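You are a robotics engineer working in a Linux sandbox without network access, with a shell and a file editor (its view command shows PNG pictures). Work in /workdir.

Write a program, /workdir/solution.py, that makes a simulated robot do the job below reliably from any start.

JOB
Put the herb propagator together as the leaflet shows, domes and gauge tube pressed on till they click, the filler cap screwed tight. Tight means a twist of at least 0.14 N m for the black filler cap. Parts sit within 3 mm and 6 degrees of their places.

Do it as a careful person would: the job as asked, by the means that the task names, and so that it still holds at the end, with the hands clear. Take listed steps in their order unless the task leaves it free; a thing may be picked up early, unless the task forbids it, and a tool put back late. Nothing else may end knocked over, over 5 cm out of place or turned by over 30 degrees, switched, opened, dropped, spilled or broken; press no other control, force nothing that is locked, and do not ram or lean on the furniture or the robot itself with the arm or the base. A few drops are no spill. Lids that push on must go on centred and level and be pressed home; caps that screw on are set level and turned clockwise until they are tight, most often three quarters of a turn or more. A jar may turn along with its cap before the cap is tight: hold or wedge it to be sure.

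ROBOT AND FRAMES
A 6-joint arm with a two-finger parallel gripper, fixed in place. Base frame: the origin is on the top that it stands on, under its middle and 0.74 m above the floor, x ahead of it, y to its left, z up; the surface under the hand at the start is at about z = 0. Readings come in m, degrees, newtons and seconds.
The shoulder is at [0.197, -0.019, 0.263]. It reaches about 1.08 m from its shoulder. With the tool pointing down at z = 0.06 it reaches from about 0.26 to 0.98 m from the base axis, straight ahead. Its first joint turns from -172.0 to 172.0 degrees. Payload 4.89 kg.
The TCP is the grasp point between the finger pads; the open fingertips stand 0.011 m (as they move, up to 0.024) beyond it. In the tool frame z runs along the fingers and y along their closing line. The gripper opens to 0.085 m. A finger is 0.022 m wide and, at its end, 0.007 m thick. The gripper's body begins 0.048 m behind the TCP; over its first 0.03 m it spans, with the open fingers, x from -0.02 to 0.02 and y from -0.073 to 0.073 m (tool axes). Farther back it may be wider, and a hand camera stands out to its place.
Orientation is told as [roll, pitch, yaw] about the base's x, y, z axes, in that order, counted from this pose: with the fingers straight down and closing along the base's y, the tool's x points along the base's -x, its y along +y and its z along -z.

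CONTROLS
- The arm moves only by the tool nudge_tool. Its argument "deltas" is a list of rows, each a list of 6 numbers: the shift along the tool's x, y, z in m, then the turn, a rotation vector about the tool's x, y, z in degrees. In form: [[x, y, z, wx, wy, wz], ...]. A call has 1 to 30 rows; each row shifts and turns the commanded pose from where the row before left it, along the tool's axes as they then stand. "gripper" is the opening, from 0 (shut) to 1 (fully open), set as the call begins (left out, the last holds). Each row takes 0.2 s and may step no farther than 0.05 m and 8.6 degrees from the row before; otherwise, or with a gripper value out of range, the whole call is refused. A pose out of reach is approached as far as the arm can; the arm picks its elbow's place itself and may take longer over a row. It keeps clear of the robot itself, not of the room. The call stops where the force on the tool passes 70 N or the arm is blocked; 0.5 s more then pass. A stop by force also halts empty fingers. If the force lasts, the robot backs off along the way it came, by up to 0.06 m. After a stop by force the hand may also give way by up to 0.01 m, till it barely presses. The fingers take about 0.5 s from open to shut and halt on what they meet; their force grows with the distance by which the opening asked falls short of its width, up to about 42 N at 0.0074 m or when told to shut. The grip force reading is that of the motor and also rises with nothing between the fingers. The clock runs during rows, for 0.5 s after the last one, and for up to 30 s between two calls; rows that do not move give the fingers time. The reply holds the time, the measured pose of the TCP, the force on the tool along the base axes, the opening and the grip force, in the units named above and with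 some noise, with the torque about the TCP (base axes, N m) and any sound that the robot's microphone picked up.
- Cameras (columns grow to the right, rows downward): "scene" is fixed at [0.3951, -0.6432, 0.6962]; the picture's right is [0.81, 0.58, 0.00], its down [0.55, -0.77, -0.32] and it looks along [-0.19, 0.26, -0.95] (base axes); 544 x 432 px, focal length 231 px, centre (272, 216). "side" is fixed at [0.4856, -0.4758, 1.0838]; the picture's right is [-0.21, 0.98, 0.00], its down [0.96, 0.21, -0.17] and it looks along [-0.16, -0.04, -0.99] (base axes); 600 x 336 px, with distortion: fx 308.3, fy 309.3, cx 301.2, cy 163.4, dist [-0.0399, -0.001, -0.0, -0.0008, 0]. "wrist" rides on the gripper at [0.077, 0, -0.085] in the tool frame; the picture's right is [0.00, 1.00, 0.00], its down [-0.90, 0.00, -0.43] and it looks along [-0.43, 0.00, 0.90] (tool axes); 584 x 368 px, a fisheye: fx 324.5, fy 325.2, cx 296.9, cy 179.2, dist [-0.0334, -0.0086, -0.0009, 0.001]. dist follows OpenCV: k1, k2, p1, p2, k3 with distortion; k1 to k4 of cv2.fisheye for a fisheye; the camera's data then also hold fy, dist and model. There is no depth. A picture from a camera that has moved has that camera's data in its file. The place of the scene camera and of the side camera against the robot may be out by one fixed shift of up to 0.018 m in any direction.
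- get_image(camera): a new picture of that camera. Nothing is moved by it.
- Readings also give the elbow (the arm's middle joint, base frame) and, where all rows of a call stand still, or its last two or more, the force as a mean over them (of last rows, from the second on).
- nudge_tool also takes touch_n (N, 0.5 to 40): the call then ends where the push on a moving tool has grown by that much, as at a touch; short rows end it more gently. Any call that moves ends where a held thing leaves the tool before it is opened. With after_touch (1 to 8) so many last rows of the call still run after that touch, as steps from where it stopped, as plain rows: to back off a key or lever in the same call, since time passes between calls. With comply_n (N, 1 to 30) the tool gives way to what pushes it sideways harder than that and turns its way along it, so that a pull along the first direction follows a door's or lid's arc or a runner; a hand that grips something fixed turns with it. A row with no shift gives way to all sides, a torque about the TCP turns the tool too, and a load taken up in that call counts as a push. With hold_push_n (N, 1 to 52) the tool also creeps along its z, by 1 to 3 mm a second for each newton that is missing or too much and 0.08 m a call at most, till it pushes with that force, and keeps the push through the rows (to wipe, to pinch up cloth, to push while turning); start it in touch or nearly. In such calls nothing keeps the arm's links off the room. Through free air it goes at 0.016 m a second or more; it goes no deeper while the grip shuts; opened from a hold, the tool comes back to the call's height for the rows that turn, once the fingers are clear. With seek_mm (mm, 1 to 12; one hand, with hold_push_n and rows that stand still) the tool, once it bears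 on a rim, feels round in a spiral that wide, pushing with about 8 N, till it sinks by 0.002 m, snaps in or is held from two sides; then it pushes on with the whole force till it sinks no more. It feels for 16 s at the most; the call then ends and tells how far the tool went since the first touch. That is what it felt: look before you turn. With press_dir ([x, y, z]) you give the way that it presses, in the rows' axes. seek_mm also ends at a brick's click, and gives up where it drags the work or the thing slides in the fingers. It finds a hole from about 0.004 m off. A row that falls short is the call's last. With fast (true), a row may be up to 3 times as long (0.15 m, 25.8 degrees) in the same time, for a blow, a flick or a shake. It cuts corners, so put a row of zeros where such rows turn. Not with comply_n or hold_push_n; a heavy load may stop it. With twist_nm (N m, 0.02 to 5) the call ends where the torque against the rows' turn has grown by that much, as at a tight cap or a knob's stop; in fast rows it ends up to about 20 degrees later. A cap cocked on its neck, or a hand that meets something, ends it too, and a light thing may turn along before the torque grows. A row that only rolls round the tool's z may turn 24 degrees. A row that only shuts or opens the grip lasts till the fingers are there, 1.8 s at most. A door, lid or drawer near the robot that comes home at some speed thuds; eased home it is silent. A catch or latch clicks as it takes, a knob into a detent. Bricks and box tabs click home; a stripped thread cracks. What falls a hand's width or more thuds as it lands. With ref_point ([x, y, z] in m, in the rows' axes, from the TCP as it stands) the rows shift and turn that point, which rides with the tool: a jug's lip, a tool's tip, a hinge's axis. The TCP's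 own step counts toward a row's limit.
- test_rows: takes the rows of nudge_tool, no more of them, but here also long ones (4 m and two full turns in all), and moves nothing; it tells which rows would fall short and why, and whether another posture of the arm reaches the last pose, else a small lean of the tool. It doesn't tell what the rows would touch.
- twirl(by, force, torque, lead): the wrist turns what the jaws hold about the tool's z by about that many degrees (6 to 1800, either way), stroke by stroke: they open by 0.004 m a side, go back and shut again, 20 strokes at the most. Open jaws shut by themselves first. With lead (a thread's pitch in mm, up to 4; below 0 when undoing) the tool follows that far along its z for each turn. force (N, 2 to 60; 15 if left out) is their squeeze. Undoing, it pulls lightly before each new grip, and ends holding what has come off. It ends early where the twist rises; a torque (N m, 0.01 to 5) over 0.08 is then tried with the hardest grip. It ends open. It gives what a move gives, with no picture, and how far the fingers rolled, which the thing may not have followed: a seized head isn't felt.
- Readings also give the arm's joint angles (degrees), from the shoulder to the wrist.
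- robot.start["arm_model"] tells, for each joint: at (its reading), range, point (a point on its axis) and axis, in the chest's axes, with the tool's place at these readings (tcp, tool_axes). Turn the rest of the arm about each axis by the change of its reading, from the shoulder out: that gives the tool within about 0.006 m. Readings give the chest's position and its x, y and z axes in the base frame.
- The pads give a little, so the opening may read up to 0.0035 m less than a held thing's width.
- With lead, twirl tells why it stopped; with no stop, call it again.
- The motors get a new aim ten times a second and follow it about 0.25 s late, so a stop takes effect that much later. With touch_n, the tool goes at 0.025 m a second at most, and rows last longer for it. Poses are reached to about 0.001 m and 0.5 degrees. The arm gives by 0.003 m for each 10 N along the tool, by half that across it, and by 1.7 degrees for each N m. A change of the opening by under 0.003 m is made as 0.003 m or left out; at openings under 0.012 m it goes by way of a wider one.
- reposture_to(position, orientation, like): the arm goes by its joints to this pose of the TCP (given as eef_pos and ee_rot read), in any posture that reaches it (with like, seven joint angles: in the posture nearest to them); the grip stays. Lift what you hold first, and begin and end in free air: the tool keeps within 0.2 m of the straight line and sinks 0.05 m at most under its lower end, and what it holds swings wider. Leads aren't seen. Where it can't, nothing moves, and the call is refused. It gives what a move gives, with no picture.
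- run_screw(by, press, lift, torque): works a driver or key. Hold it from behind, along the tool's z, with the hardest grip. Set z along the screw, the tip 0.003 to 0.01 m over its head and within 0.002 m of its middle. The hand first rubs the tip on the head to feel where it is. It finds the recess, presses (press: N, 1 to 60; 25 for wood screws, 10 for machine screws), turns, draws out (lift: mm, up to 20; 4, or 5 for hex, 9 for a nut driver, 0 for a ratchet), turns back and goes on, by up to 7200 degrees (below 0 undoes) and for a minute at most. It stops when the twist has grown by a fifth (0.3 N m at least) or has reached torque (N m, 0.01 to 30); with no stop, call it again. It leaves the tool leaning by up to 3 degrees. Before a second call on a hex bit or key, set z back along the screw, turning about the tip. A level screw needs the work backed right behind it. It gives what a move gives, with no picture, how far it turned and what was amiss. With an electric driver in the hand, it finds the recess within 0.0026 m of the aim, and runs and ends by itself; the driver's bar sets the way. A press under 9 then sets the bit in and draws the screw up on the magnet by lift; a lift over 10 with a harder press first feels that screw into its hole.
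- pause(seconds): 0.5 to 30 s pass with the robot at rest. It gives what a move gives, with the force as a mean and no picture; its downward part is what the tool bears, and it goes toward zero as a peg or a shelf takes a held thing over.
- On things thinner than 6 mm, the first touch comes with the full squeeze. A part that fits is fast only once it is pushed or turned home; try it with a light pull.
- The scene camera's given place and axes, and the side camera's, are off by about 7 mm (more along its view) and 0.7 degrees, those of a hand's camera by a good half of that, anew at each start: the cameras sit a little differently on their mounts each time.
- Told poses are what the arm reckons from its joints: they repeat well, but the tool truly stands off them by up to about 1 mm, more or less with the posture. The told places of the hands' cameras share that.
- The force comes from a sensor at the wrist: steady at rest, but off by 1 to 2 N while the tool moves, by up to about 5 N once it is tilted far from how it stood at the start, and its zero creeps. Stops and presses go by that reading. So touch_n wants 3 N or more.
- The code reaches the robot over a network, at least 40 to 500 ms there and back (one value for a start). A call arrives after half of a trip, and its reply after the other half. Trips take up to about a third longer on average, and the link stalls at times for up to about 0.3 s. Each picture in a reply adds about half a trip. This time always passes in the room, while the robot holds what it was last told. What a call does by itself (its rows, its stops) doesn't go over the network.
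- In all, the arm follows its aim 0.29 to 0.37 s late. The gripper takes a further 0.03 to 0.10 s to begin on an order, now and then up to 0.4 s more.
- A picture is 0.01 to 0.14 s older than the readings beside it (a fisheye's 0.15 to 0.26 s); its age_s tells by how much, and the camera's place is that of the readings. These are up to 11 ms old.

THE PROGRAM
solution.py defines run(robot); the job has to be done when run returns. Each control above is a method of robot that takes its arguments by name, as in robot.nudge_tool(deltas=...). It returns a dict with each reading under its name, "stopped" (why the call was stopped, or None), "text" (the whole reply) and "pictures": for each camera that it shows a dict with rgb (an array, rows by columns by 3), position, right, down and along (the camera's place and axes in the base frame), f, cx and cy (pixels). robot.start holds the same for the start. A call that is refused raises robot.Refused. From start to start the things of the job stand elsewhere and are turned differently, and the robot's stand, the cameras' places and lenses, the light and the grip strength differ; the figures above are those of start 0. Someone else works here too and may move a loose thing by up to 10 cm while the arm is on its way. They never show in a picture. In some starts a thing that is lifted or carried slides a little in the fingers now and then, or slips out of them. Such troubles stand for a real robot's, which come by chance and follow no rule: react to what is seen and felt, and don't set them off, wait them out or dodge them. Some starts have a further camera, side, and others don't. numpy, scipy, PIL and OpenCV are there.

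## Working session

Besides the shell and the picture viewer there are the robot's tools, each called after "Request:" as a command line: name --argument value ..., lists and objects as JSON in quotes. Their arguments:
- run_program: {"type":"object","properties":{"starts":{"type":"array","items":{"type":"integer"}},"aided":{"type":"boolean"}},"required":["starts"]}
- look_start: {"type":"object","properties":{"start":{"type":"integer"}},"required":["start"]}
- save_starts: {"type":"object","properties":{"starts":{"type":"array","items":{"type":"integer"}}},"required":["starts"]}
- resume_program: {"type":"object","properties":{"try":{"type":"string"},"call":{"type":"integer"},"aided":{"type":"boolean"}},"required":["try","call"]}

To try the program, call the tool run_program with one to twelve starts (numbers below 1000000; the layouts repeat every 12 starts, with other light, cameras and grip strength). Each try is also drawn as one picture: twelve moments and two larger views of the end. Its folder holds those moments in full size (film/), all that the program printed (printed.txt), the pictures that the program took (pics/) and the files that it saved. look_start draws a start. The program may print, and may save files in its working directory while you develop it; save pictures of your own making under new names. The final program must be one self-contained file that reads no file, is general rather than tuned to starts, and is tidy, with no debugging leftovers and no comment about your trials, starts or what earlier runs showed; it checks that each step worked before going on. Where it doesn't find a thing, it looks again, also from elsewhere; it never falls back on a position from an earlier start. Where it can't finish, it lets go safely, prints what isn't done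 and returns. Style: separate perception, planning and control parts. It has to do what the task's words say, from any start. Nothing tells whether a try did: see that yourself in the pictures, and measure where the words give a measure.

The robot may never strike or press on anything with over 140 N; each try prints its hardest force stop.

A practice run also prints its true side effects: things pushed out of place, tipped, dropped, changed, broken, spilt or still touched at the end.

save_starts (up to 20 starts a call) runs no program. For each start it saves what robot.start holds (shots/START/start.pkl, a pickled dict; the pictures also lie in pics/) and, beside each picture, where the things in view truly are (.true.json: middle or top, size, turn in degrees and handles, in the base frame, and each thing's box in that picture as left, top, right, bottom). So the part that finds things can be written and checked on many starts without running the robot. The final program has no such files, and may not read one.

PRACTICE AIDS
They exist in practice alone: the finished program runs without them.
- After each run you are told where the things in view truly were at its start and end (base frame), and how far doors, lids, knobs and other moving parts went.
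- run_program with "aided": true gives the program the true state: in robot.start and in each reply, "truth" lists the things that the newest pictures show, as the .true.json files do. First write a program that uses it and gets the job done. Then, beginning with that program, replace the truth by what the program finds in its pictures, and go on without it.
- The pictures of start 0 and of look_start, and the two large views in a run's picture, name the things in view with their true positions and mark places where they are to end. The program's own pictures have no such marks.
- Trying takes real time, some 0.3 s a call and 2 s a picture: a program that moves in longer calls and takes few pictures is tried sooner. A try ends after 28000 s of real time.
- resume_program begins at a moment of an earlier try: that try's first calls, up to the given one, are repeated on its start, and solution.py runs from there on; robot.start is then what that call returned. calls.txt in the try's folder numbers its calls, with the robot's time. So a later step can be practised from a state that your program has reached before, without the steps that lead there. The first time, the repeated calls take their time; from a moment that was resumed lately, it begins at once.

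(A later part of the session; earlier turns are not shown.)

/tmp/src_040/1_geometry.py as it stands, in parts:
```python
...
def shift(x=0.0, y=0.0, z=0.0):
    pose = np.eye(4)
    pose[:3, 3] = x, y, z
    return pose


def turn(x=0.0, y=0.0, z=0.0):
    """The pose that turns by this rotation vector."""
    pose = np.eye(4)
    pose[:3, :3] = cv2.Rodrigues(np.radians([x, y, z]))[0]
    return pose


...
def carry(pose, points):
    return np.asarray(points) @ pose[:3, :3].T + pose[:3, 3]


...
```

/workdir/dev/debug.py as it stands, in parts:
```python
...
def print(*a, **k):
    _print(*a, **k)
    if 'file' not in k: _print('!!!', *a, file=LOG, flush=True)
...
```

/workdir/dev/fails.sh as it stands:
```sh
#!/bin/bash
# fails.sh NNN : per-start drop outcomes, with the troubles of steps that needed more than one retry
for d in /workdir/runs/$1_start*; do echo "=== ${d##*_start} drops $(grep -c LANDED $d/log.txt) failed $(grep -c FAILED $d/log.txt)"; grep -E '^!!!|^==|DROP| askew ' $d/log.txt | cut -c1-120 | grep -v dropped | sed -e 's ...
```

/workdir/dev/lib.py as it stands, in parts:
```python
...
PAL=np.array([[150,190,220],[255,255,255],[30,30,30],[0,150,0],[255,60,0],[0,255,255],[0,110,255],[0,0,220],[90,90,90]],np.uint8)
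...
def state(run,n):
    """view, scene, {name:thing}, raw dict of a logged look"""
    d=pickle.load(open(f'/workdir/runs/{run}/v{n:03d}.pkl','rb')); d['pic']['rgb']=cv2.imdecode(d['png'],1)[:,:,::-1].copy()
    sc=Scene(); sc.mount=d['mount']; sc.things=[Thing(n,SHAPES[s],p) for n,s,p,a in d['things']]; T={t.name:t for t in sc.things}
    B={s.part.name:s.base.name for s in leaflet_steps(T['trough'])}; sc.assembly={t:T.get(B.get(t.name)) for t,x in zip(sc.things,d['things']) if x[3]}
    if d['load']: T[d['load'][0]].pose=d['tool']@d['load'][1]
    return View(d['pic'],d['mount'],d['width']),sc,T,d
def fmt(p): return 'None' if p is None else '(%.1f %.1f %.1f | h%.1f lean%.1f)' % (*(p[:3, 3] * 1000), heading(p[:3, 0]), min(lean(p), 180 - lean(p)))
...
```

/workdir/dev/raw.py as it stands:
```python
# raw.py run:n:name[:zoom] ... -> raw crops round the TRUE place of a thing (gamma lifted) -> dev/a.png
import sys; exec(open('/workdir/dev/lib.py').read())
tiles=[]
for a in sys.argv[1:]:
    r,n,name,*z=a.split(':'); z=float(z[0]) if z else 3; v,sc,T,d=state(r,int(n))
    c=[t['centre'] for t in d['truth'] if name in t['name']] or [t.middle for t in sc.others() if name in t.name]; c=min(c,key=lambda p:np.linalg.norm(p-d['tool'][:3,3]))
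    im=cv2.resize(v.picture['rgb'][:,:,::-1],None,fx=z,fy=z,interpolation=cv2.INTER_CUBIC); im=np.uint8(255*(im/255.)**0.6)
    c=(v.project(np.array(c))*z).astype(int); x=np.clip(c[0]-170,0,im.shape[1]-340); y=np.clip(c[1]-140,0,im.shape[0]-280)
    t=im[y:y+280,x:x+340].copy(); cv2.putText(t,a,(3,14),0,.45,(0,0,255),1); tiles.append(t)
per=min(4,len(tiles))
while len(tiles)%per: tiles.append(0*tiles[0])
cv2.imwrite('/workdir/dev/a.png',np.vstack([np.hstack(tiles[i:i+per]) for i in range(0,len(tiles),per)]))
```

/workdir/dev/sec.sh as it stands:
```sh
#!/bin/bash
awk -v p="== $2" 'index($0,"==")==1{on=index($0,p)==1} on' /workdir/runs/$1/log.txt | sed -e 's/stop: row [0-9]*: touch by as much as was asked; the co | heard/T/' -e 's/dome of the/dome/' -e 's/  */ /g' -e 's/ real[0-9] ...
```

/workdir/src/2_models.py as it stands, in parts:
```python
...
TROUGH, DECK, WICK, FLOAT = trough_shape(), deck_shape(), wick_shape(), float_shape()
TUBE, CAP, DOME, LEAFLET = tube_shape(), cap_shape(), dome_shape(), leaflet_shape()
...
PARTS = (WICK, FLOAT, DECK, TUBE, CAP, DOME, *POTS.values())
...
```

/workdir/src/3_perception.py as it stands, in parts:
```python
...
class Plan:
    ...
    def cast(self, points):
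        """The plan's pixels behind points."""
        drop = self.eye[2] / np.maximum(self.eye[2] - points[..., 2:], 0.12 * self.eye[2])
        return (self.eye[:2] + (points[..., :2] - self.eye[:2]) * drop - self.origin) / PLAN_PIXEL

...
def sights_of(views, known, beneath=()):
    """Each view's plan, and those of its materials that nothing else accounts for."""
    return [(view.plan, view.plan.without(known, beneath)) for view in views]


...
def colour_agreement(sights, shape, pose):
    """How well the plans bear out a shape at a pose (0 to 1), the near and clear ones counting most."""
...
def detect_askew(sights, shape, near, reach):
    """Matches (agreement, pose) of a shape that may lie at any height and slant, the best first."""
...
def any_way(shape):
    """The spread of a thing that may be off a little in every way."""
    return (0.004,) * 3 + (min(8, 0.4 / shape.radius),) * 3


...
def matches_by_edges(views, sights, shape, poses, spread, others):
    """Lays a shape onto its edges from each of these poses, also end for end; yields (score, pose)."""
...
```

Request:
run_program --starts '[28,20,22,23,12,13]' --aided true

```text
start 28: the program ran to its end; ended at 2035 s after 966 calls; force stops 0; side effects: none; picture: runs/047_start28/film.png
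truly, at the start (base frame, m): green herb trough middle [0.551, -0.137, 0.035], turned -179.0 degrees; felt wick bar middle [0.86, -0.349, 0.009], turned 143.0 degrees; red float middle [0.282, -0.131, 0.034], turned -116.0 degrees; cream pot deck middle [0.521, -0.258, 0.01], turned 179.0 degrees; orange basil pot middle [0.787, -0.177, 0.033], turned 57.0 degrees; yellow thyme pot middle [0.934, -0.074, 0.033], turned -123.0 degrees; blue mint pot middle [0.642, 0.07, 0.033], turned -4.0 degrees; clear dome middle [0.355, 0.049, 0.031], turned -123.0 degrees; clear dome middle [0.075, -0.251, 0.031], turned 74.0 degrees; clear dome middle [0.571, -0.026, 0.031], turned -86.0 degrees; clear gauge tube middle [0.162, -0.142, 0.013], turned 97.0 degrees; black filler cap middle [0.229, -0.025, 0.008], turned 28.0 degrees; herb propagator leaflet middle [0.515, -0.437, 0.133], turned 175.0 degrees
truly, at the end (base frame, m): green herb trough middle [0.551, -0.136, 0.035], turned -179.0 degrees; felt wick bar middle [0.551, -0.136, 0.015], turned -178.0 degrees; red float middle [0.417, -0.139, 0.04], turned -32.0 degrees; cream pot deck middle [0.522, -0.137, 0.056], turned -179.0 degrees; orange basil pot middle [0.623, -0.134, 0.058], turned -125.0 degrees; yellow thyme pot middle [0.55, -0.137, 0.058], turned 177.0 degrees; blue mint pot middle [0.478, -0.138, 0.058], turned -137.0 degrees; clear dome middle [0.55, -0.137, 0.103], turned -126.0 degrees; clear dome middle [0.32, -0.44, 0.03], turned 33.0 degrees; clear dome middle [0.623, -0.134, 0.103], turned -179.0 degrees; clear gauge tube middle [0.415, -0.139, 0.076], turned -84.0 degrees; black filler cap middle [0.691, -0.133, 0.065], turned -117.0 degrees; herb propagator leaflet middle [0.515, -0.437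, 0.133], turned 175.0 degrees
wick bar: dropped
float: dropped
pot deck: dropped
pot deck: the arm stopped on its way (stopped in row 6: the held thing left the tool; the commanded pose is now the measured one)
gauge tube: dropped
filler cap: dropped
orange pot: dropped
yellow pot: dropped
blue pot: dropped
dome of the orange pot: dropped
dome of the yellow pot: dropped
dome of the blue pot: dropped
dome of the blue pot: it is not to be seen
dome of the blue pot: lost
dome of the blue pot: lost
dome of the blue pot: lost
dome of the blue pot: lost
The propagator is put together.

start 20: the program ran to its end; ended at 2161 s after 1182 calls; force stops 0; side effects: none; picture: runs/047_start20/film.png
truly, at the start (base frame, m): green herb trough middle [0.215, -0.536, 0.035], turned 136.0 degrees; felt wick bar middle [0.359, -0.844, 0.009], turned 98.0 degrees; red float middle [0.198, -0.279, 0.034], turned 39.0 degrees; cream pot deck middle [0.102, -0.605, 0.01], turned 129.0 degrees; orange basil pot middle [0.415, -0.456, 0.033], turned -106.0 degrees; yellow thyme pot middle [0.414, -0.723, 0.033], turned -28.0 degrees; blue mint pot middle [0.499, -0.606, 0.033], turned 159.0 degrees; clear dome middle [-0.142, -0.274, 0.031], turned -43.0 degrees; clear dome middle [0.038, -0.346, 0.031], turned -152.0 degrees; clear dome middle [0.296, -0.391, 0.031], turned -135.0 degrees; clear gauge tube middle [-0.053, -0.461, 0.013], turned -92.0 degrees; black filler cap middle [-0.047, -0.316, 0.008], turned 166.0 degrees; herb propagator leaflet middle [-0.082, -0.678, 0.133], turned 132.0 degrees
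truly, at the end (base frame, m): green herb trough middle [0.215, -0.536, 0.035], turned 136.0 degrees; felt wick bar middle [0.216, -0.536, 0.015], turned 136.0 degrees; red float middle [0.117, -0.441, 0.04], turned 118.0 degrees; cream pot deck middle [0.194, -0.515, 0.056], turned 136.0 degrees; orange basil pot middle [0.266, -0.585, 0.058], turned 113.0 degrees; yellow thyme pot middle [0.215, -0.536, 0.058], turned -112.0 degrees; blue mint pot middle [0.164, -0.485, 0.058], turned 34.0 degrees; clear dome middle [0.16, -0.431, 0.086], turned 49.0 degrees; clear dome middle [0.266, -0.585, 0.103], turned 15.0 degrees; clear dome middle [0.215, -0.536, 0.103], turned -162.0 degrees; clear gauge tube middle [0.107, -0.601, 0.013], turned 123.0 degrees; black filler cap middle [0.317, -0.633, 0.065], turned 104.0 degrees; herb propagator leaflet middle [-0.082, -0.679, 0.133], turned 132.0 degrees
wick bar: dropped
wick bar: the hand met something
float: dropped
pot deck: dropped
gauge tube: dropped
gauge tube: it is not to be seen
gauge tube: lost
gauge tube: lost
gauge tube: lost
gauge tube: lost
filler cap: dropped
orange pot: dropped
yellow pot: dropped
blue pot: dropped
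dome of the orange pot: dropped
dome of the orange pot: the hand met something
dome of the orange pot: the hand met something
dome of the yellow pot: dropped
dome of the blue pot: dropped
dome of the blue pot: it does not come to lie where it can be gripped
dome of the blue pot: it slipped out of the fingers
dome of the blue pot: the fingers did not close on it
dome of the blue pot: the fingers did not close on it
dome of the blue pot: the fingers did not close on it
The propagator is put together.

start 22: the program ran to its end; ended at 1616 s after 813 calls; force stops 0; side effects: none; picture: runs/047_start22/film.png
truly, at the start (base frame, m): green herb trough middle [0.385, -0.563, 0.035], turned 20.0 degrees; felt wick bar middle [0.154, -0.771, 0.009], turned 86.0 degrees; red float middle [0.242, -0.28, 0.034], turned -169.0 degrees; cream pot deck middle [0.143, -0.46, 0.01], turned 89.0 degrees; orange basil pot middle [0.282, -0.732, 0.033], turned 152.0 degrees; yellow thyme pot middle [0.32, -0.873, 0.033], turned 3.0 degrees; blue mint pot middle [0.41, -0.753, 0.033], turned -2.0 degrees; clear dome middle [0.199, -0.123, 0.031], turned -135.0 degrees; clear dome middle [0.437, -0.398, 0.031], turned -164.0 degrees; clear dome middle [0.413, -0.083, 0.031], turned 77.0 degrees; clear gauge tube middle [0.362, -0.288, 0.013], turned 179.0 degrees; black filler cap middle [0.288, -0.374, 0.008], turned -149.0 degrees; herb propagator leaflet middle [-0.025, -0.465, 0.133], turned 89.0 degrees
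truly, at the end (base frame, m): green herb trough middle [0.385, -0.562, 0.035], turned 19.0 degrees; felt wick bar middle [0.384, -0.562, 0.015], turned 20.0 degrees; red float middle [0.511, -0.516, 0.04], turned -140.0 degrees; cream pot deck middle [0.412, -0.553, 0.056], turned 19.0 degrees; orange basil pot middle [0.317, -0.588, 0.058], turned 175.0 degrees; yellow thyme pot middle [0.385, -0.564, 0.058], turned 131.0 degrees; blue mint pot middle [0.452, -0.54, 0.058], turned -37.0 degrees; clear dome middle [0.452, -0.54, 0.103], turned -40.0 degrees; clear dome middle [0.317, -0.588, 0.103], turned -115.0 degrees; clear dome middle [0.385, -0.564, 0.103], turned 27.0 degrees; clear gauge tube middle [0.512, -0.518, 0.076], turned 151.0 degrees; black filler cap middle [0.253, -0.608, 0.065], turned 13.0 degrees
wick bar: dropped
float: dropped
pot deck: dropped
gauge tube: dropped
filler cap: dropped
orange pot: dropped
yellow pot: dropped
blue pot: dropped
dome of the orange pot: dropped
dome of the yellow pot: dropped
dome of the blue pot: dropped
The propagator is put together.

start 23: the program ran to its end; ended at 1478 s after 794 calls; force stops 0; side effects: gr basil on the floor; picture: runs/047_start23/film.png
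truly, at the start (base frame, m): green herb trough middle [0.324, -0.514, 0.035], turned 91.0 degrees; felt wick bar middle [0.046, -0.821, 0.009], turned 180.0 degrees; red float middle [0.413, -0.26, 0.034], turned 14.0 degrees; cream pot deck middle [0.194, -0.532, 0.01], turned 97.0 degrees; orange basil pot middle [0.507, -0.641, 0.033], turned 24.0 degrees; yellow thyme pot middle [0.416, -0.827, 0.033], turned -127.0 degrees; blue mint pot middle [0.243, -0.759, 0.033], turned -128.0 degrees; clear dome middle [0.344, -0.223, 0.031], turned -3.0 degrees; clear dome middle [0.239, -0.294, 0.031], turned -88.0 degrees; clear dome middle [0.337, -0.133, 0.031], turned 143.0 degrees; clear gauge tube middle [0.178, -0.161, 0.013], turned 62.0 degrees; black filler cap middle [0.164, -0.282, 0.008], turned 48.0 degrees
truly, at the end (base frame, m): green herb trough middle [0.324, -0.514, 0.035], turned 91.0 degrees; felt wick bar middle [0.323, -0.514, 0.015], turned -89.0 degrees; red float middle [0.322, -0.379, 0.04], turned -84.0 degrees; cream pot deck middle [0.323, -0.486, 0.056], turned 91.0 degrees; orange basil pot middle [0.824, -0.619, -0.714], turned 76.0 degrees; yellow thyme pot middle [0.323, -0.514, 0.058], turned 120.0 degrees; blue mint pot middle [0.322, -0.443, 0.058], turned -33.0 degrees; clear dome middle [0.343, -0.22, 0.031], turned -4.0 degrees; clear dome middle [0.323, -0.514, 0.103], turned -120.0 degrees; clear dome middle [0.322, -0.443, 0.103], turned 104.0 degrees; clear gauge tube middle [0.321, -0.379, 0.076], turned 136.0 degrees; black filler cap middle [0.326, -0.654, 0.065], turned -98.0 degrees; herb propagator leaflet middle [-0.061, -0.471, 0.133], turned 92.0 degrees
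wick bar: dropped
float: dropped
pot deck: the arm stopped on its way (stopped in row 6: the held thing left the tool; the commanded pose is now the measured one)
pot deck: the arm stopped on its way (stopped in row 9: the held thing left the tool; the commanded pose is now the measured one)
gauge tube: dropped
filler cap: dropped
orange pot: dropped
orange pot: it cannot be gripped where it lies
orange pot: it cannot be gripped where it lies
orange pot: it cannot be gripped where it lies
orange pot: it cannot be gripped where it lies
orange pot: it cannot be gripped where it lies
yellow pot: dropped
blue pot: the arm stopped on its way (stopped in row 8: the held thing left the tool; the commanded pose is now the measured one)
dome of the yellow pot: dropped
dome of the blue pot: dropped
The propagator is put together.

start 12: the program ran to its end; ended at 1968 s after 1060 calls; force stops 0; side effects: none; picture: runs/047_start12/film.png
truly, at the start (base frame, m): green herb trough middle [0.265, -0.516, 0.035], turned 87.0 degrees; felt wick bar middle [0.228, -0.814, 0.009], turned 167.0 degrees; red float middle [0.124, -0.383, 0.034], turned 24.0 degrees; cream pot deck middle [0.117, -0.559, 0.01], turned 90.0 degrees; orange basil pot middle [0.008, -0.771, 0.033], turned 15.0 degrees; yellow thyme pot middle [0.285, -0.979, 0.033], turned 28.0 degrees; blue mint pot middle [0.462, -0.504, 0.033], turned -136.0 degrees; clear dome middle [0.195, -0.145, 0.031], turned 65.0 degrees; clear dome middle [0.455, -0.356, 0.031], turned -132.0 degrees; clear dome middle [0.262, -0.253, 0.031], turned -21.0 degrees; clear gauge tube middle [0.156, -0.321, 0.013], turned 154.0 degrees; black filler cap middle [0.32, -0.159, 0.008], turned 34.0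 degrees
truly, at the end (base frame, m): green herb trough middle [0.265, -0.516, 0.035], turned 87.0 degrees; felt wick bar middle [0.264, -0.516, 0.015], turned 87.0 degrees; red float middle [0.271, -0.38, 0.04], turned -3.0 degrees; cream pot deck middle [0.267, -0.487, 0.056], turned 87.0 degrees; orange basil pot middle [0.262, -0.587, 0.058], turned -13.0 degrees; yellow thyme pot middle [0.265, -0.516, 0.058], turned 23.0 degrees; blue mint pot middle [0.269, -0.443, 0.058], turned -152.0 degrees; clear dome middle [0.129, 0.064, 0.027], turned 128.0 degrees; clear dome middle [0.265, -0.516, 0.103], turned -147.0 degrees; clear dome middle [-0.077, -1.147, 0.027], turned -162.0 degrees; clear gauge tube middle [0.272, -0.38, 0.076], turned 146.0 degrees; black filler cap middle [0.258, -0.656, 0.065], turned -132.0 degrees
wick bar: dropped
wick bar: there is no place to put it down
wick bar: there is no place to put it down
float: dropped
pot deck: dropped
gauge tube: dropped
filler cap: dropped
orange pot: dropped
yellow pot: dropped
blue pot: dropped
dome of the orange pot: dropped
dome of the orange pot: it cannot be gripped where it lies
dome of the orange pot: it cannot be gripped where it lies
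dome of the orange pot: it cannot be gripped where it lies
dome of the orange pot: it cannot be gripped where it lies
dome of the orange pot: it cannot be gripped where it lies
dome of the yellow pot: dropped
dome of the yellow pot: the arm stopped on its way (stopped in row 8: the held thing left the tool; the commanded pose is now the measured one)
dome of the blue pot: dropped
dome of the blue pot: it is not to be seen
dome of the blue pot: lost
dome of the blue pot: lost
dome of the blue pot: lost
dome of the blue pot: lost
The propagator is put together.

start 13: the program ran to its end; ended at 1603 s after 903 calls; force stops 0; side effects: none; picture: runs/047_start13/film.png
truly, at the start (base frame, m): green herb trough middle [0.569, -0.219, 0.035], turned 179.0 degrees; felt wick bar middle [0.874, -0.412, 0.009], turned -84.0 degrees; red float middle [0.247, -0.036, 0.034], turned 143.0 degrees; cream pot deck middle [0.594, -0.361, 0.01], turned -9.0 degrees; orange basil pot middle [0.736, 0.019, 0.033], turned 166.0 degrees; yellow thyme pot middle [0.583, -0.036, 0.033], turned 55.0 degrees; blue mint pot middle [0.808, -0.243, 0.033], turned -23.0 degrees; clear dome middle [0.303, -0.215, 0.031], turned 91.0 degrees; clear dome middle [0.204, -0.202, 0.031], turned -34.0 degrees; clear dome middle [0.176, -0.371, 0.031], turned 80.0 degrees; clear gauge tube middle [0.342, -0.333, 0.013], turned -75.0 degrees; black filler cap middle [0.328, -0.137, 0.008], turned -74.0 degrees; herb propagator leaflet middle [0.52, -0.564, 0.133], turned -180.0 degrees
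truly, at the end (base frame, m): green herb trough middle [0.569, -0.218, 0.035], turned 179.0 degrees; felt wick bar middle [0.569, -0.218, 0.015], turned -1.0 degrees; red float middle [0.434, -0.217, 0.04], turned -124.0 degrees; cream pot deck middle [0.541, -0.218, 0.056], turned 179.0 degrees; orange basil pot middle [0.642, -0.219, 0.058], turned 40.0 degrees; yellow thyme pot middle [0.569, -0.218, 0.058], turned -42.0 degrees; blue mint pot middle [0.497, -0.218, 0.058], turned 94.0 degrees; clear dome middle [0.497, -0.218, 0.103], turned 161.0 degrees; clear dome middle [-0.094, -0.673, 0.026], turned 55.0 degrees; clear dome middle [0.569, -0.218, 0.103], turned 143.0 degrees; clear gauge tube middle [0.434, -0.217, 0.076], turned -30.0 degrees; black filler cap middle [0.709, -0.22, 0.065], turned -178.0 degrees; herb propagator leaflet middle [0.52, -0.564, 0.133], turned -180.0 degrees
wick bar: dropped
float: dropped
pot deck: dropped
gauge tube: dropped
filler cap: dropped
orange pot: dropped
yellow pot: dropped
blue pot: dropped
dome of the orange pot: dropped
dome of the orange pot: the arm stopped on its way (stopped in row 10: the held thing left the tool; the commanded pose is now the measured one)
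dome of the orange pot: it is not to be seen
dome of the orange pot: lost
dome of the orange pot: lost
dome of the orange pot: lost
dome of the yellow pot: dropped
dome of the blue pot: dropped
The propagator is put together.
```

```bash
cd /workdir; dev/fails.sh 047
```

```text
=== 12 drops 11 failed 2
  DROP wick bar tilt7 (260.6 -626.5 90.2 | h111.1 lean7.4) call 39
!!! LANDED wick bar off49 z58 tilt 139
!!! wick bar: there is no place to put it down
!!! wick bar: there is no place to put it down
  DROP dome orange pot tilt3 (271.7 -458.3 122.6 | h-1.8 lean3.1) call 707
!!! LANDED dome orange pot off211 z31 tilt 0
!!! SHOVE None 8.2s
!!! dome orange pot: it cannot be gripped where it lies
!!! SHOVE None 20.0s
!!! dome orange pot: it cannot be gripped where it lies
!!! SHOVE None 7.1s
!!! dome orange pot: it cannot be gripped where it lies
!!! SHOVE None 7.6s
!!! dome orange pot: it cannot be gripped where it lies
!!! SHOVE None 16.2s
!!! dome orange pot: it cannot be gripped where it lies
!!! FAILED dome orange pot
  DROP dome yellow pot tilt5 (367.4 -452.4 101.3 | h-9.3 lean4.7) call 804
!!! LANDED dome yellow pot off194 z31 tilt 0
!!! dome yellow pot: the held thing left the tool; the commanded po
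  DROP dome blue pot tilt25 (266.2 -346.5 131.1 | h-25.7 lean24.4) call 891
!!! LANDED dome blue pot off165 z103 tilt 0
!!! dome blue pot: it is not to be seen
!!! dome blue pot: lost
      (x4)
!!! FAILED dome blue pot
!!! The propagator is put together.
=== 13 drops 11 failed 1
  DROP dome orange pot tilt9 (296.7 -267.6 125.5 | h4.0 lean9.4) call 647
!!! LANDED dome orange pot off51 z31 tilt 0
!!! dome orange pot: the held thing left the tool; the commanded p
!!! dome orange pot: it is not to be seen
!!! dome orange pot: lost
      (x3)
!!! FAILED dome orange pot
  DROP dome blue pot tilt18 (387.6 -235.1 123.9 | h7.6 lean17.5) call 857
!!! LANDED dome blue pot off189 z103 tilt 0
!!! The propagator is put together.
=== 20 drops 11 failed 2
  DROP wick bar tilt7 (318.6 -804.4 92.9 | h107.9 lean7.2) call 39
!!! LANDED wick bar off2 z17 tilt 90
!!! wick bar: the hand met something
  DROP gauge tube tilt4 (128.6 -514.1 110.5 | h-149.1 lean4.1) call 275
!!! LANDED gauge tube off42 z67 tilt 100
!!! gauge tube: it is not to be seen
!!! gauge tube: lost
      (x4)
!!! FAILED gauge tube
  DROP dome orange pot tilt11 (165.9 -522.9 116.2 | h0.5 lean11.6) call 773
!!! LANDED dome orange pot off190 z31 tilt 0
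!!! dome orange pot: the hand met something
!!! dome orange pot: the hand met something
  DROP dome blue pot tilt31 (219.7 -389.1 94.6 | h0.0 lean0.4) call 1013
!!! LANDED dome blue pot off147 z103 tilt 0
!!! SHOVE ('(79.7 -400.2 65.4 | h-135.0 lean25.0)', '(36.4 -425.2 65.4 | h-135.0 lean25.0)') 1.4s
!!! SHOVE ('(76.0 -403.9 65.4 | h-45.0 lean25.0)', '(32.7 -428.9 65.4 | h-45.0 lean25.0)') 1.9s
!!! SHOVE ('(76.9 -390.4 46.8 | h-135.0 lean25.0)', '(6.1 -461.1 46.8 | h-135.0 lean25.0)') 2.0s
!!! dome blue pot: it does not come to lie where it can be gripped
!!! dome blue pot: it slipped out of the fingers
!!! dome blue pot: the fingers did not close on it
      (x3)
!!! FAILED dome blue pot
!!! The propagator is put together.
=== 22 drops 11 failed 0
  DROP orange pot tilt11 (300.5 -690.3 88.7 | h1.2 lean10.5) call 402
!!! LANDED orange pot off79 z25 tilt 76
!!! SHOVE ('(416.8 -682.6 44.5 | h180.0 lean0.0)', '(330.2 -732.6 44.5 | h180.0 lean0.0)') 0.9s
  DROP dome blue pot tilt10 (325.7 -348.1 150.6 | h2.1 lean8.8) call 762
!!! LANDED dome blue pot off170 z27 tilt 92
!!! The propagator is put together.
=== 23 drops 8 failed 1
!!! pot deck: the held thing left the tool; the commanded pose is now the 
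!!! pot deck: the held thing left the tool; the commanded pose is now the 
  DROP orange pot tilt5 (418.5 -624.7 89.9 | h-6.3 lean5.2) call 459
!!! LANDED orange pot off283 z-304 tilt 94
!!! SHOVE None 1.5s
!!! orange pot: it cannot be gripped where it lies
!!! SHOVE None 0.8s
!!! orange pot: it cannot be gripped where it lies
!!! SHOVE None 1.7s
!!! orange pot: it cannot be gripped where it lies
!!! SHOVE None 0.8s
!!! orange pot: it cannot be gripped where it lies
!!! SHOVE None 1.0s
!!! orange pot: it cannot be gripped where it lies
!!! FAILED orange pot
!!! blue pot: the held thing left the tool; the commanded pose is now the 
  DROP dome blue pot tilt13 (350.1 -291.1 113.8 | h-15.5 lean12.5) call 753
!!! LANDED dome blue pot off14 z31 tilt 0
!!! The propagator is put together.
=== 28 drops 11 failed 1
  DROP pot deck tilt5 (519.0 -259.5 84.7 | h179.1 lean4.6) call 151
!!! LANDED pot deck off3 z10 tilt 0
!!! pot deck: the held thing left the tool; the commanded pose is now the 
  DROP dome blue pot tilt2 (242.4 -331.3 138.4 | h6.1 lean3.1) call 857
!!! LANDED dome blue pot off135 z30 tilt 92
!!! dome blue pot: it is not to be seen
!!! dome blue pot: lost
      (x4)
!!! FAILED dome blue pot
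!!! The propagator is put together.
```

```bash
cd /workdir; dev/sec.sh 047_start20 "gauge" | grep -v "^ fit" | sed -n 1,60p | cut -c1-120
```

```text
== gauge tube call 233
 look 64 (19.2 -459.7 149.1 | h-0.0 lean14.5) call 235 t422
 search gauge tube 0.91 (-52.9 -485.1 12.3 | h91.5 lean90.0) err[-0.5 0.9 -0.7] tilt90 0.3s
 search filler cap 0.72 (-48.1 -314.9 0.0 | h0.0 lean0.0) err[-1.1 1.1 0.0] tilt0 0.0s
 grasp gauge tube 35 (-44.4 -460.9 28.0 | h-178.5 lean30.0) gap4.6
 look 65 (-26.6 -460.6 58.1 | h-178.4 lean29.8) call 239 t434
 look 66 (-43.8 -460.9 28.6 | h-178.4 lean29.8) call 241 t436
 look 67 (-43.8 -460.9 28.5 | h-178.4 lean29.8) call 244 t440
 width 50.0
 stop: row 3: touch by as much as was asked; the com | heard None (35.1 -574.7 30.9 | h44.9 lean0.2) [0.5, -0.3, 0.2] w5
 bears at 0.0
 look 68 (35.3 -600.2 106.4 | h90.1 lean20.7) call 254 t463
 search gauge tube 0.91 (18.7 -555.4 12.3 | h-135.8 lean90.0) err[0.1 0.7 -0.7] tilt90 0.4s
 look 69 (36.0 -598.4 106.2 | h90.0 lean20.7) call 257 t465
 look 70 (71.4 -510.5 149.8 | h60.1 lean14.6) call 260 t468
 look 71 (107.6 -573.4 149.5 | h0.2 lean14.6) call 263 t472
 search gauge tube 0.95 (18.8 -555.2 12.3 | h-136.3 lean90.0) err[0.1 0.8 -0.7] tilt90 0.5s
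 askew gauge tube 3 0.95 (19.0 -555.1 12.8 | h-32.9 lean89.8) err[0.3 0.8 -0.1] tilt90 5.2s
 grasp gauge tube 8 (50.6 -588.2 29.1 | h134.4 lean45.0) gap4.7
 look 72 (67.1 -605.6 54.1 | h134.2 lean45.1) call 267 t485
 look 73 (50.2 -587.4 29.6 | h134.2 lean45.1) call 269 t488
 look 74 (50.2 -587.4 29.6 | h134.2 lean45.1) call 272 t492
 width 24.3
 MODE early
 DROP gauge tube tilt4 (128.6 -514.1 110.5 | h-149.1 lean4.1) call 275
!!! LANDED gauge tube off42 z67 tilt 100
!!! gauge tube: dropped
 look 75 (113.0 -503.3 140.4 | h149.9 lean0.1) call 281 t510
 search gauge tube 0.34 (179.7 -578.5 0.0 | h0.0 lean0.0) err[18.7 -39.5 -42.0] tilt100 0.7s
 look 76 (100.9 -562.2 220.7 | h-120.2 lean0.0) call 284 t515
 search gauge tube 0.00 (132.0 -511.3 0.0 | h-0.0 lean0.0) err[-29.0 27.7 -42.0] tilt100 0.3s
 look 77 (152.6 -709.3 296.5 | h-130.0 lean27.5) call 287 t518
 search gauge tube 0.00 (129.7 -511.1 0.0 | h0.0 lean0.0) err[-31.3 27.9 -42.0] tilt100 0.3s
 look 78 (152.5 -540.2 136.0 | h-130.1 lean19.1) call 290 t521
 search gauge tube 0.40 (-146.3 -474.9 12.3 | h170.6 lean90.0) err[-331.9 68.1 -54.7] tilt100 0.5s
 look 79 (72.8 -512.7 220.5 | h179.9 lean0.1) call 293 t525
 look 80 (152.8 -577.8 216.2 | h-129.9 lean19.1) call 296 t528
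 search gauge tube 0.00 (130.8 -511.3 0.0 | h-0.0 lean0.0) err[-30.2 27.7 -42.0] tilt100 1.0s
 askew gauge tube 2 0.33 (216.4 -537.9 32.1 | h-151.0 lean20.3) err[46.8 0.2 -11.4] tilt100 12.9s
 look 81 (215.8 -535.3 370.8 | h-132.6 lean0.1) call 299 t535
 look 82 (215.5 -536.4 370.2 | h137.1 lean0.1) call 302 t539
 look 83 (215.5 -536.3 370.7 | h47.2 lean0.1) call 305 t543
 look 84 (215.4 -536.3 370.5 | h-42.7 lean0.1) call 308 t547
 search gauge tube 0.34 (141.1 -544.7 0.0 | h-0.0 lean0.0) err[-19.9 -5.7 -42.0] tilt100 4.0s
 look 85 (530.5 -519.9 370.2 | h-14.0 lean0.2) call 311 t553
 look 86 (530.5 -519.8 370.4 | h76.2 lean0.1) call 314 t557
 look 87 (530.7 -519.7 370.2 | h165.9 lean0.3) call 317 t561
 look 88 (530.4 -520.7 370.2 | h-104.1 lean0.1) call 320 t565
 search gauge tube 0.44 (70.9 -550.0 12.3 | h23.1 lean90.0) err[-67.1 -1.2 -54.7] tilt100 4.6s
 NOT ALLOWED (-114.4 -535.7 370.0 | h-166.8 lean0.0)
 NOT ALLOWED (-114.4 -535.7 370.0 | h-166.8 lean0.0)
 NOT ALLOWED (-114.4 -535.7 370.0 | h-166.8 lean0.0)
 NOT ALLOWED (-114.4 -535.7 370.0 | h-166.8 lean0.0)
 NOT ALLOWED (-114.4 -535.7 370.0 | h-166.8 lean0.0)
 NOT ALLOWED (-114.4 -535.7 370.0 | h-166.8 lean0.0)
 NOT ALLOWED (-114.4 -535.7 370.0 | h-166.8 lean0.0)
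 NOT ALLOWED (-114.4 -535.7 370.0 | h-166.8 lean0.0)
 NOT ALLOWED (-114.4 -535.7 370.0 | h103.2 lean0.0)
 NOT ALLOWED (-114.4 -535.7 370.0 | h103.2 lean0.0)
 NOT ALLOWED (-114.4 -535.7 370.0 | h103.2 lean0.0)
```

```bash
cd /workdir && dev/sec.sh 047_start12 "wick" | grep -v "^ fit" | sed -n 8,70p | cut -c1-120
```

```text
 width 33.9
 MODE early
 DROP wick bar tilt7 (260.6 -626.5 90.2 | h111.1 lean7.4) call 39
!!! LANDED wick bar off49 z58 tilt 139
!!! wick bar: dropped
 look 13 (261.9 -609.1 124.4 | h90.2 lean0.1) call 45 t83
 search wick bar 0.44 (322.4 -667.1 17.0 | h103.0 lean90.0) err[37.3 -74.0 -41.0] tilt139 0.4s
 look 14 (205.2 -627.8 204.0 | h-179.9 lean0.3) call 48 t88
 search wick bar 0.50 (364.7 -619.0 18.4 | h132.8 lean0.0) err[70.7 -28.0 -48.8] tilt139 0.4s
 look 15 (336.1 -584.8 263.6 | h30.1 lean0.3) call 51 t94
 search wick bar 0.06 (262.9 -631.7 0.0 | h0.1 lean0.0) err[-31.1 -40.7 -48.8] tilt139 0.2s
 look 16 (280.1 -627.6 123.9 | h-0.1 lean0.2) call 54 t97
 search wick bar 0.22 (322.1 -597.4 17.0 | h-87.3 lean90.0) err[18.9 -6.8 -41.0] tilt139 0.3s
 look 17 (311.5 -599.3 203.9 | h30.0 lean0.1) call 57 t100
 look 18 (233.7 -578.3 203.5 | h120.0 lean0.1) call 60 t104
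 look 19 (212.8 -655.4 203.6 | h-150.2 lean0.2) call 63 t109
 search wick bar 0.11 (254.3 -633.5 0.0 | h-0.5 lean0.0) err[-39.7 -42.5 -48.8] tilt139 0.4s
 askew wick bar 3 0.76 (288.9 -592.1 64.8 | h115.5 lean40.6) err[0.9 -1.5 -0.2] tilt139 16.5s
 grasp wick bar 104 (279.9 -591.5 75.3 | h115.5 lean40.6) gap6.1
 look 20 (257.7 -589.8 101.5 | h115.4 lean40.7) call 67 t127
 look 21 (281.2 -591.1 75.3 | h115.4 lean40.6) call 69 t130
 look 22 (281.0 -591.1 75.4 | h115.4 lean40.7) call 72 t134
 width 33.9
 T None (486.4 -625.1 34.0 | h45.4 lean0.2) [-0.5, 0.4, 0.1] w33.9
 bears at 1.9
 look 23 (495.3 -608.9 126.1 | h60.0 lean0.2) call 80 t152
 search wick bar 0.90 (488.6 -623.0 18.4 | h-135.5 lean0.0) err[-0.4 0.0 0.2] tilt180 0.5s
 look 24 (497.7 -606.9 124.1 | h60.0 lean0.2) call 83 t154
 look 25 (472.4 -613.8 124.1 | h149.9 lean0.2) call 86 t159
 look 26 (479.0 -638.1 124.2 | h-119.8 lean0.1) call 89 t163
 search wick bar 0.88 (489.3 -623.5 18.4 | h-135.4 lean0.0) err[0.3 -0.5 0.2] tilt180 0.4s
 askew wick bar 3 0.77 (489.8 -624.0 18.1 | h44.4 lean6.0) err[0.1 -0.3 -0.1] tilt180 7.6s
 grasp wick bar 135 (550.7 -562.0 25.3 | h-135.5 lean60.0) gap4.5
 look 27 (571.2 -539.9 42.8 | h-135.0 lean59.9) call 93 t178
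 look 28 (549.3 -561.6 24.8 | h-135.1 lean59.9) call 95 t181
 look 29 (549.3 -561.5 24.8 | h-135.0 lean59.9) call 98 t184
 width 33.9
 NOT ALLOWED (561.7 -574.6 123.8 | h45.3 lean75.0)
 NOT ALLOWED (561.7 -574.6 123.8 | h45.3 lean75.0)
 NOT ALLOWED (561.7 -574.6 123.8 | h45.3 lean75.0)
 NOT ALLOWED (561.7 -574.6 123.8 | h45.3 lean75.0)
 NOT ALLOWED (561.7 -574.6 123.8 | h45.3 lean75.0)
 NOT ALLOWED (561.7 -574.6 123.8 | h45.3 lean75.0)
!!! wick bar: there is no place to put it down
 look 30 (471.4 -613.0 124.7 | h150.0 lean0.1) call 109 t198
 search wick bar 0.88 (489.0 -624.0 18.2 | h-135.7 lean0.1) err[1.1 -1.0 0.0] tilt180 0.7s
 look 31 (471.9 -614.3 123.7 | h150.0 lean0.1) call 112 t200
 look 32 (497.0 -607.5 124.2 | h60.2 lean0.2) call 115 t205
 look 33 (503.9 -632.3 124.3 | h-29.9 lean0.1) call 118 t209
 search wick bar 0.85 (488.7 -623.2 18.2 | h-135.8 lean0.1) err[0.7 -0.2 0.0] tilt180 0.4s
 askew wick bar 3 0.83 (488.6 -623.2 18.0 | h-135.7 lean2.5) err[0.9 -0.5 -0.2] tilt180 10.0s
 grasp wick bar 135 (551.3 -563.3 25.3 | h-135.7 lean59.9) gap4.5
 look 34 (572.0 -541.0 43.2 | h-135.6 lean60.0) call 123 t230
 look 35 (549.2 -561.0 25.0 | h-135.1 lean59.9) call 125 t233
 look 36 (549.3 -560.9 25.1 | h-135.1 lean60.0) call 128 t237
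 width 33.9
 NOT ALLOWED (437.1 -649.2 124.0 | h45.1 lean75.0)
 NOT ALLOWED (437.1 -649.2 124.0 | h45.1 lean75.0)
 NOT ALLOWED (437.1 -649.2 124.0 | h45.1 lean75.0)
 NOT ALLOWED (437.1 -649.2 124.0 | h45.1 lean75.0)
 NOT ALLOWED (437.1 -649.2 124.0 | h45.1 lean75.0)
 NOT ALLOWED (437.1 -649.2 124.0 | h45.1 lean75.0)
!!! wick bar: there is no place to put it down
```

```bash
cd /workdir && python3 dev/raw.py 047_start20:75:tube:2.5 047_start20:76:tube 047_start20:77:tube 047_start20:78:tube:2.5 047_start20:79:tube 047_start20:80:tube 047_start20:81:tube:4 047_start20:82:tube:4
```

```text
(no output)
```

View /workdir/dev/a.png

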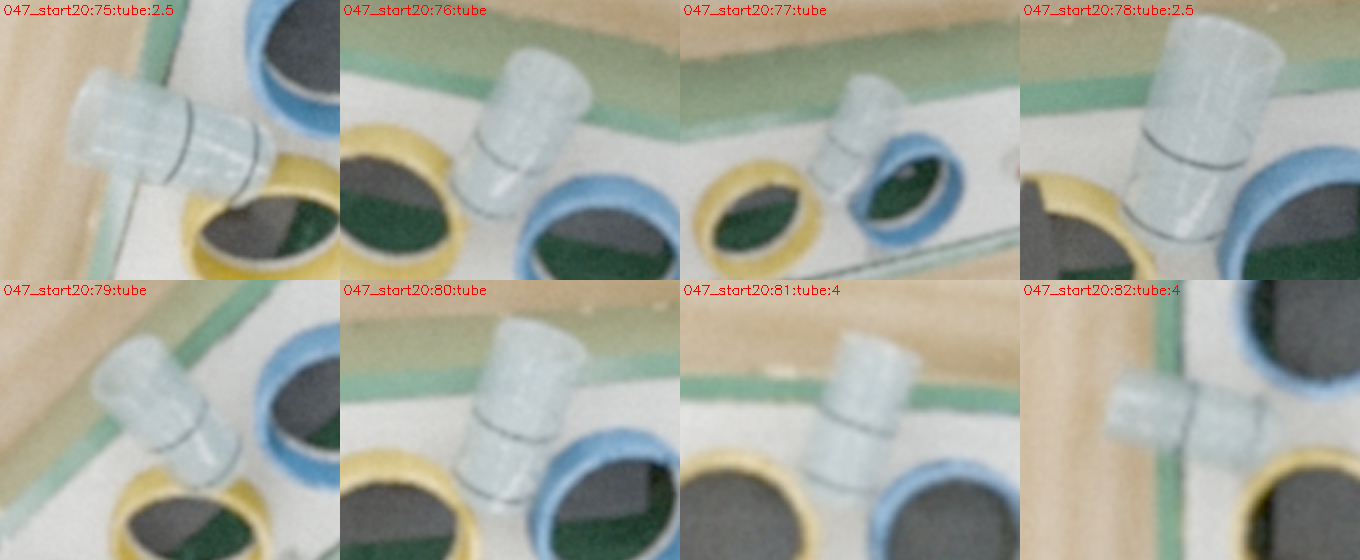

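```bash
cd /workdir && cat dev/ask.py; cat > /tmp/t1.py <<'E'
exec(open('/workdir/dev/lib.py').read())
run='047_start20'
for ns in ((79,80),(75,76,78),(76,79,80)):
    vs=[state(run,n)[0] for n in ns]; v,sc,T,d=state(run,80); part=T['gauge tube']
    tr=[t for t in d['truth'] if 'tube' in t['name']][0]; print(tr['centre'],tr.get('turn'),tr['tilt'])
    others=sc.others(part); beneath=[o for o in others if o.shape is TROUGH or o.shape in PARTS]
    sights=sights_of(vs,[o for o in others if o not in beneath],beneath)
    c=shift(*tr['centre'])
    poses=[c@turn(z=a)@turn(y=100)@shift(*-TUBE.middle) for a in range(0,360,15)]
    r=sorted(((colour_agreement(sights,TUBE,p),i) for i,p in enumerate(poses)),reverse=True)[:3]; print(r)
    for s,p in matches_by_edges(vs,sights,TUBE,[poses[i] for _,i in r[:2]],any_way(TUBE),others): print('%.2f'%s,fmt(p),colour_agreement(sights,TUBE,p))
    for a,p in detect_askew(sights,TUBE,part.middle,0.15): print('  det %.2f'%a,fmt(p),(carry(p,TUBE.middle)-tr['centre'])*1000)
ims=[]
for plan,l in sights:
    px=plan.cast(np.array(tr['centre'])).astype(int); ims.append(cv2.resize(PAL[l[px[1]-70:px[1]+70,px[0]-70:px[0]+70]],None,fx=3,fy=3,interpolation=0))
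cv2.imwrite('dev/a.png',np.hstack(ims))
E
python3 /tmp/t1.py
```

```text
# ask.py [case idx...] : offline askew search on logged drops -> dev/a.png
import sys; exec(open('/workdir/dev/lib.py').read())
CASES=[('039_start0',156,'dome of the yellow pot'),('039_start1',41,'pot deck'),('039_start2',33,'pot deck'),('039_start3',36,'pot deck'),('039_start5',24,'float'),('039_start5',52,'pot deck'),('039_start7',17,'wick bar'),('039_start9',117,'blue pot')]
CASES+=eval(open('/workdir/dev/cases.txt').read()) if os.path.exists('/workdir/dev/cases.txt') else []
KEYS={'dome':'dome','pot deck':'deck','float':'float','wick':'wick','blue':'blue','orange':'orange','yellow':'yellow','gauge':'tube','filler':'cap'}
tiles=[]
for i in map(int,sys.argv[1:]) if sys.argv[1:] else range(len(CASES)):
    run,n,name=CASES[i][:3]; S=[state(run,n+k) for k in range(CASES[i][3] if len(CASES[i])>3 else 4)]; views=[s[0] for s in S]; _,sc,T,d=S[0]; part=T[name]
    if part.pose is None:
        l=[l for l in open(f'/workdir/runs/{run}/log.txt') if 'DROP '+name in l][0]; part.pose=shift(*np.array(l.split('(')[1].split()[:2],float)/1000)
    key=next(v for k,v in KEYS.items() if name.startswith(k))
    tr=[t for s in S for t in s[3]['truth'] if key in t['name'] and (key!='dome' or t['tilt']>5)]; tr=min(tr,key=lambda t:np.linalg.norm(part.middle-t['centre']))
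    t0=time.time(); flat=sc.search(views,part,[np.eye(4)]+part.shape.rests,0.2); t1=time.time(); score,pose=sc.search_askew(views,part,0.2)
    e=lambda p: None if p is None else ((carry(p,part.shape.middle)-tr['centre'])*1000).round(1)
    print(i,run,name,'flat %.2f'%flat[0],e(flat[1]),'askew %.2f'%score,e(pose),'lean %.0f/%d'%(lean(pose) if pose is not None else -1,tr['tilt']),'%.0f+%.0fs'%(t1-t0,time.time()-t1),flush=True)
    if pose is None: continue
    part.pose=pose
    for v in views[:2]:
        z=1 if part.shape.radius>.07 else 2; im=overlay(v,[part],sc.others(),sc=z); c=(v.project(np.array(tr['centre']))*z).astype(int); x=np.clip(c[0]-170,0,im.shape[1]-340); y=np.clip(c[1]-140,0,im.shape[0]-280)
        t=im[y:y+280,x:x+340].copy(); cv2.putText(t,str(i),(3,14),0,.5,(0,0,255),1); tiles.append(t)
while len(tiles)%4: tiles.append(0*tiles[0])
cv2.imwrite('/workdir/dev/a.png',np.vstack([np.hstack(tiles[i:i+4]) for i in range(0,len(tiles),4)]))
[0.161, -0.539, 0.067] None 100
[(np.float64(0.3495615149303808), 2), (np.float64(0.32815585508636574), 3), (np.float64(0.31916613605664024), 15)]
0.53 (139.5 -550.8 71.9 | h-150.0 lean80.4) 0.34995217684466084
0.43 (179.5 -528.4 67.1 | h-151.8 lean86.7) 0.3247610527082789
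0.54 (139.5 -550.8 71.9 | h-134.9 lean80.4) 0.35334352603288943
0.43 (179.3 -527.7 67.3 | h-169.4 lean87.3) 0.32190569038396544
  det 0.56 (347.7 -647.7 42.9 | h159.4 lean60.1) [167.0994 -99.4566 -11.6373]
  det 0.43 (146.5 -540.1 44.7 | h-91.9 lean18.0) [-14.7683  -8.7973   1.5223]
  det 0.41 (221.1 -538.9 22.8 | h-149.4 lean29.8) [ 48.1696  -3.2669 -22.4639]
  det 0.40 (149.9 -536.8 67.3 | h-95.6 lean25.0) [-12.1428  -8.362   22.9199]
  det 0.38 (229.4 -550.3 27.7 | h159.4 lean50.0) [ 50.507   -4.5889 -23.2077]
  det 0.37 (232.9 -556.4 29.6 | h-54.4 lean75.0) [ 57.8292   2.2783 -43.9015]
[0.161, -0.539, 0.067] None 100
[(np.float64(0.45237678443053986), 3), (np.float64(0.4387077524733945), 2), (np.float64(0.417417406570854), 1)]
0.61 (139.8 -550.8 71.9 | h-134.4 lean80.2) 0.44437430237283954
0.47 (178.5 -528.2 65.6 | h-155.5 lean82.7) 0.3775051336344094
0.60 (139.8 -550.7 71.9 | h-150.0 lean80.1) 0.43866334016495134
0.46 (178.8 -528.3 66.3 | h-151.8 lean84.0) 0.38465028371920695
  det 0.62 (151.8 -550.9 56.1 | h136.9 lean33.0) [-19.138   -2.5928  10.053 ]
  det 0.57 (153.6 -552.3 55.5 | h147.2 lean35.5) [-18.7509  -4.2773   8.797 ]
  det 0.54 (164.7 -552.0 41.2 | h134.7 lean35.2) [-10.094   -8.9157  -5.3517]
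  det 0.54 (139.1 -544.6 76.9 | h-159.4 lean42.7) [-5.072  -8.0093 -8.481 ]
  det 0.53 (166.0 -547.0 40.6 | h-133.1 lean36.1) [-9.6737 -7.1443 -6.2104]
  det 0.53 (155.6 -535.4 32.7 | h-11.2 lean23.9) [-11.6629  -4.3783 -11.4283]
[0.161, -0.539, 0.067] None 100
[(np.float64(0.33519497206525684), 2), (np.float64(0.3136298785295972), 1), (np.float64(0.310095011580163), 3)]
0.54 (139.5 -550.8 72.1 | h-150.0 lean80.4) 0.35064145263370133
0.43 (179.3 -527.9 66.9 | h-149.4 lean86.4) 0.3199724116419991
0.53 (139.4 -550.8 72.1 | h-166.9 lean80.5) 0.3326230955005311
0.44 (179.3 -528.5 66.7 | h-133.8 lean85.3) 0.31737921862113533
  det 0.45 (153.0 -533.4 31.1 | h-143.3 lean26.3) [-13.0735  -4.3011 -13.4888]
  det 0.44 (149.7 -533.1 31.5 | h-8.4 lean24.2) [-14.7251  -3.7485 -12.7234]
  det 0.43 (151.2 -536.3 32.8 | h-96.2 lean22.4) [-14.1161  -5.7457 -11.0471]
  det 0.43 (145.1 -531.4 32.7 | h-132.0 lean25.5) [-17.0267  -3.1194 -11.7771]
  det 0.43 (155.0 -533.7 31.6 | h-7.6 lean27.0) [-12.4091  -4.0007 -13.1577]
  det 0.33 (232.0 -553.0 24.9 | h162.2 lean69.9) [ 52.1151  -0.0416 -33.4534]
```

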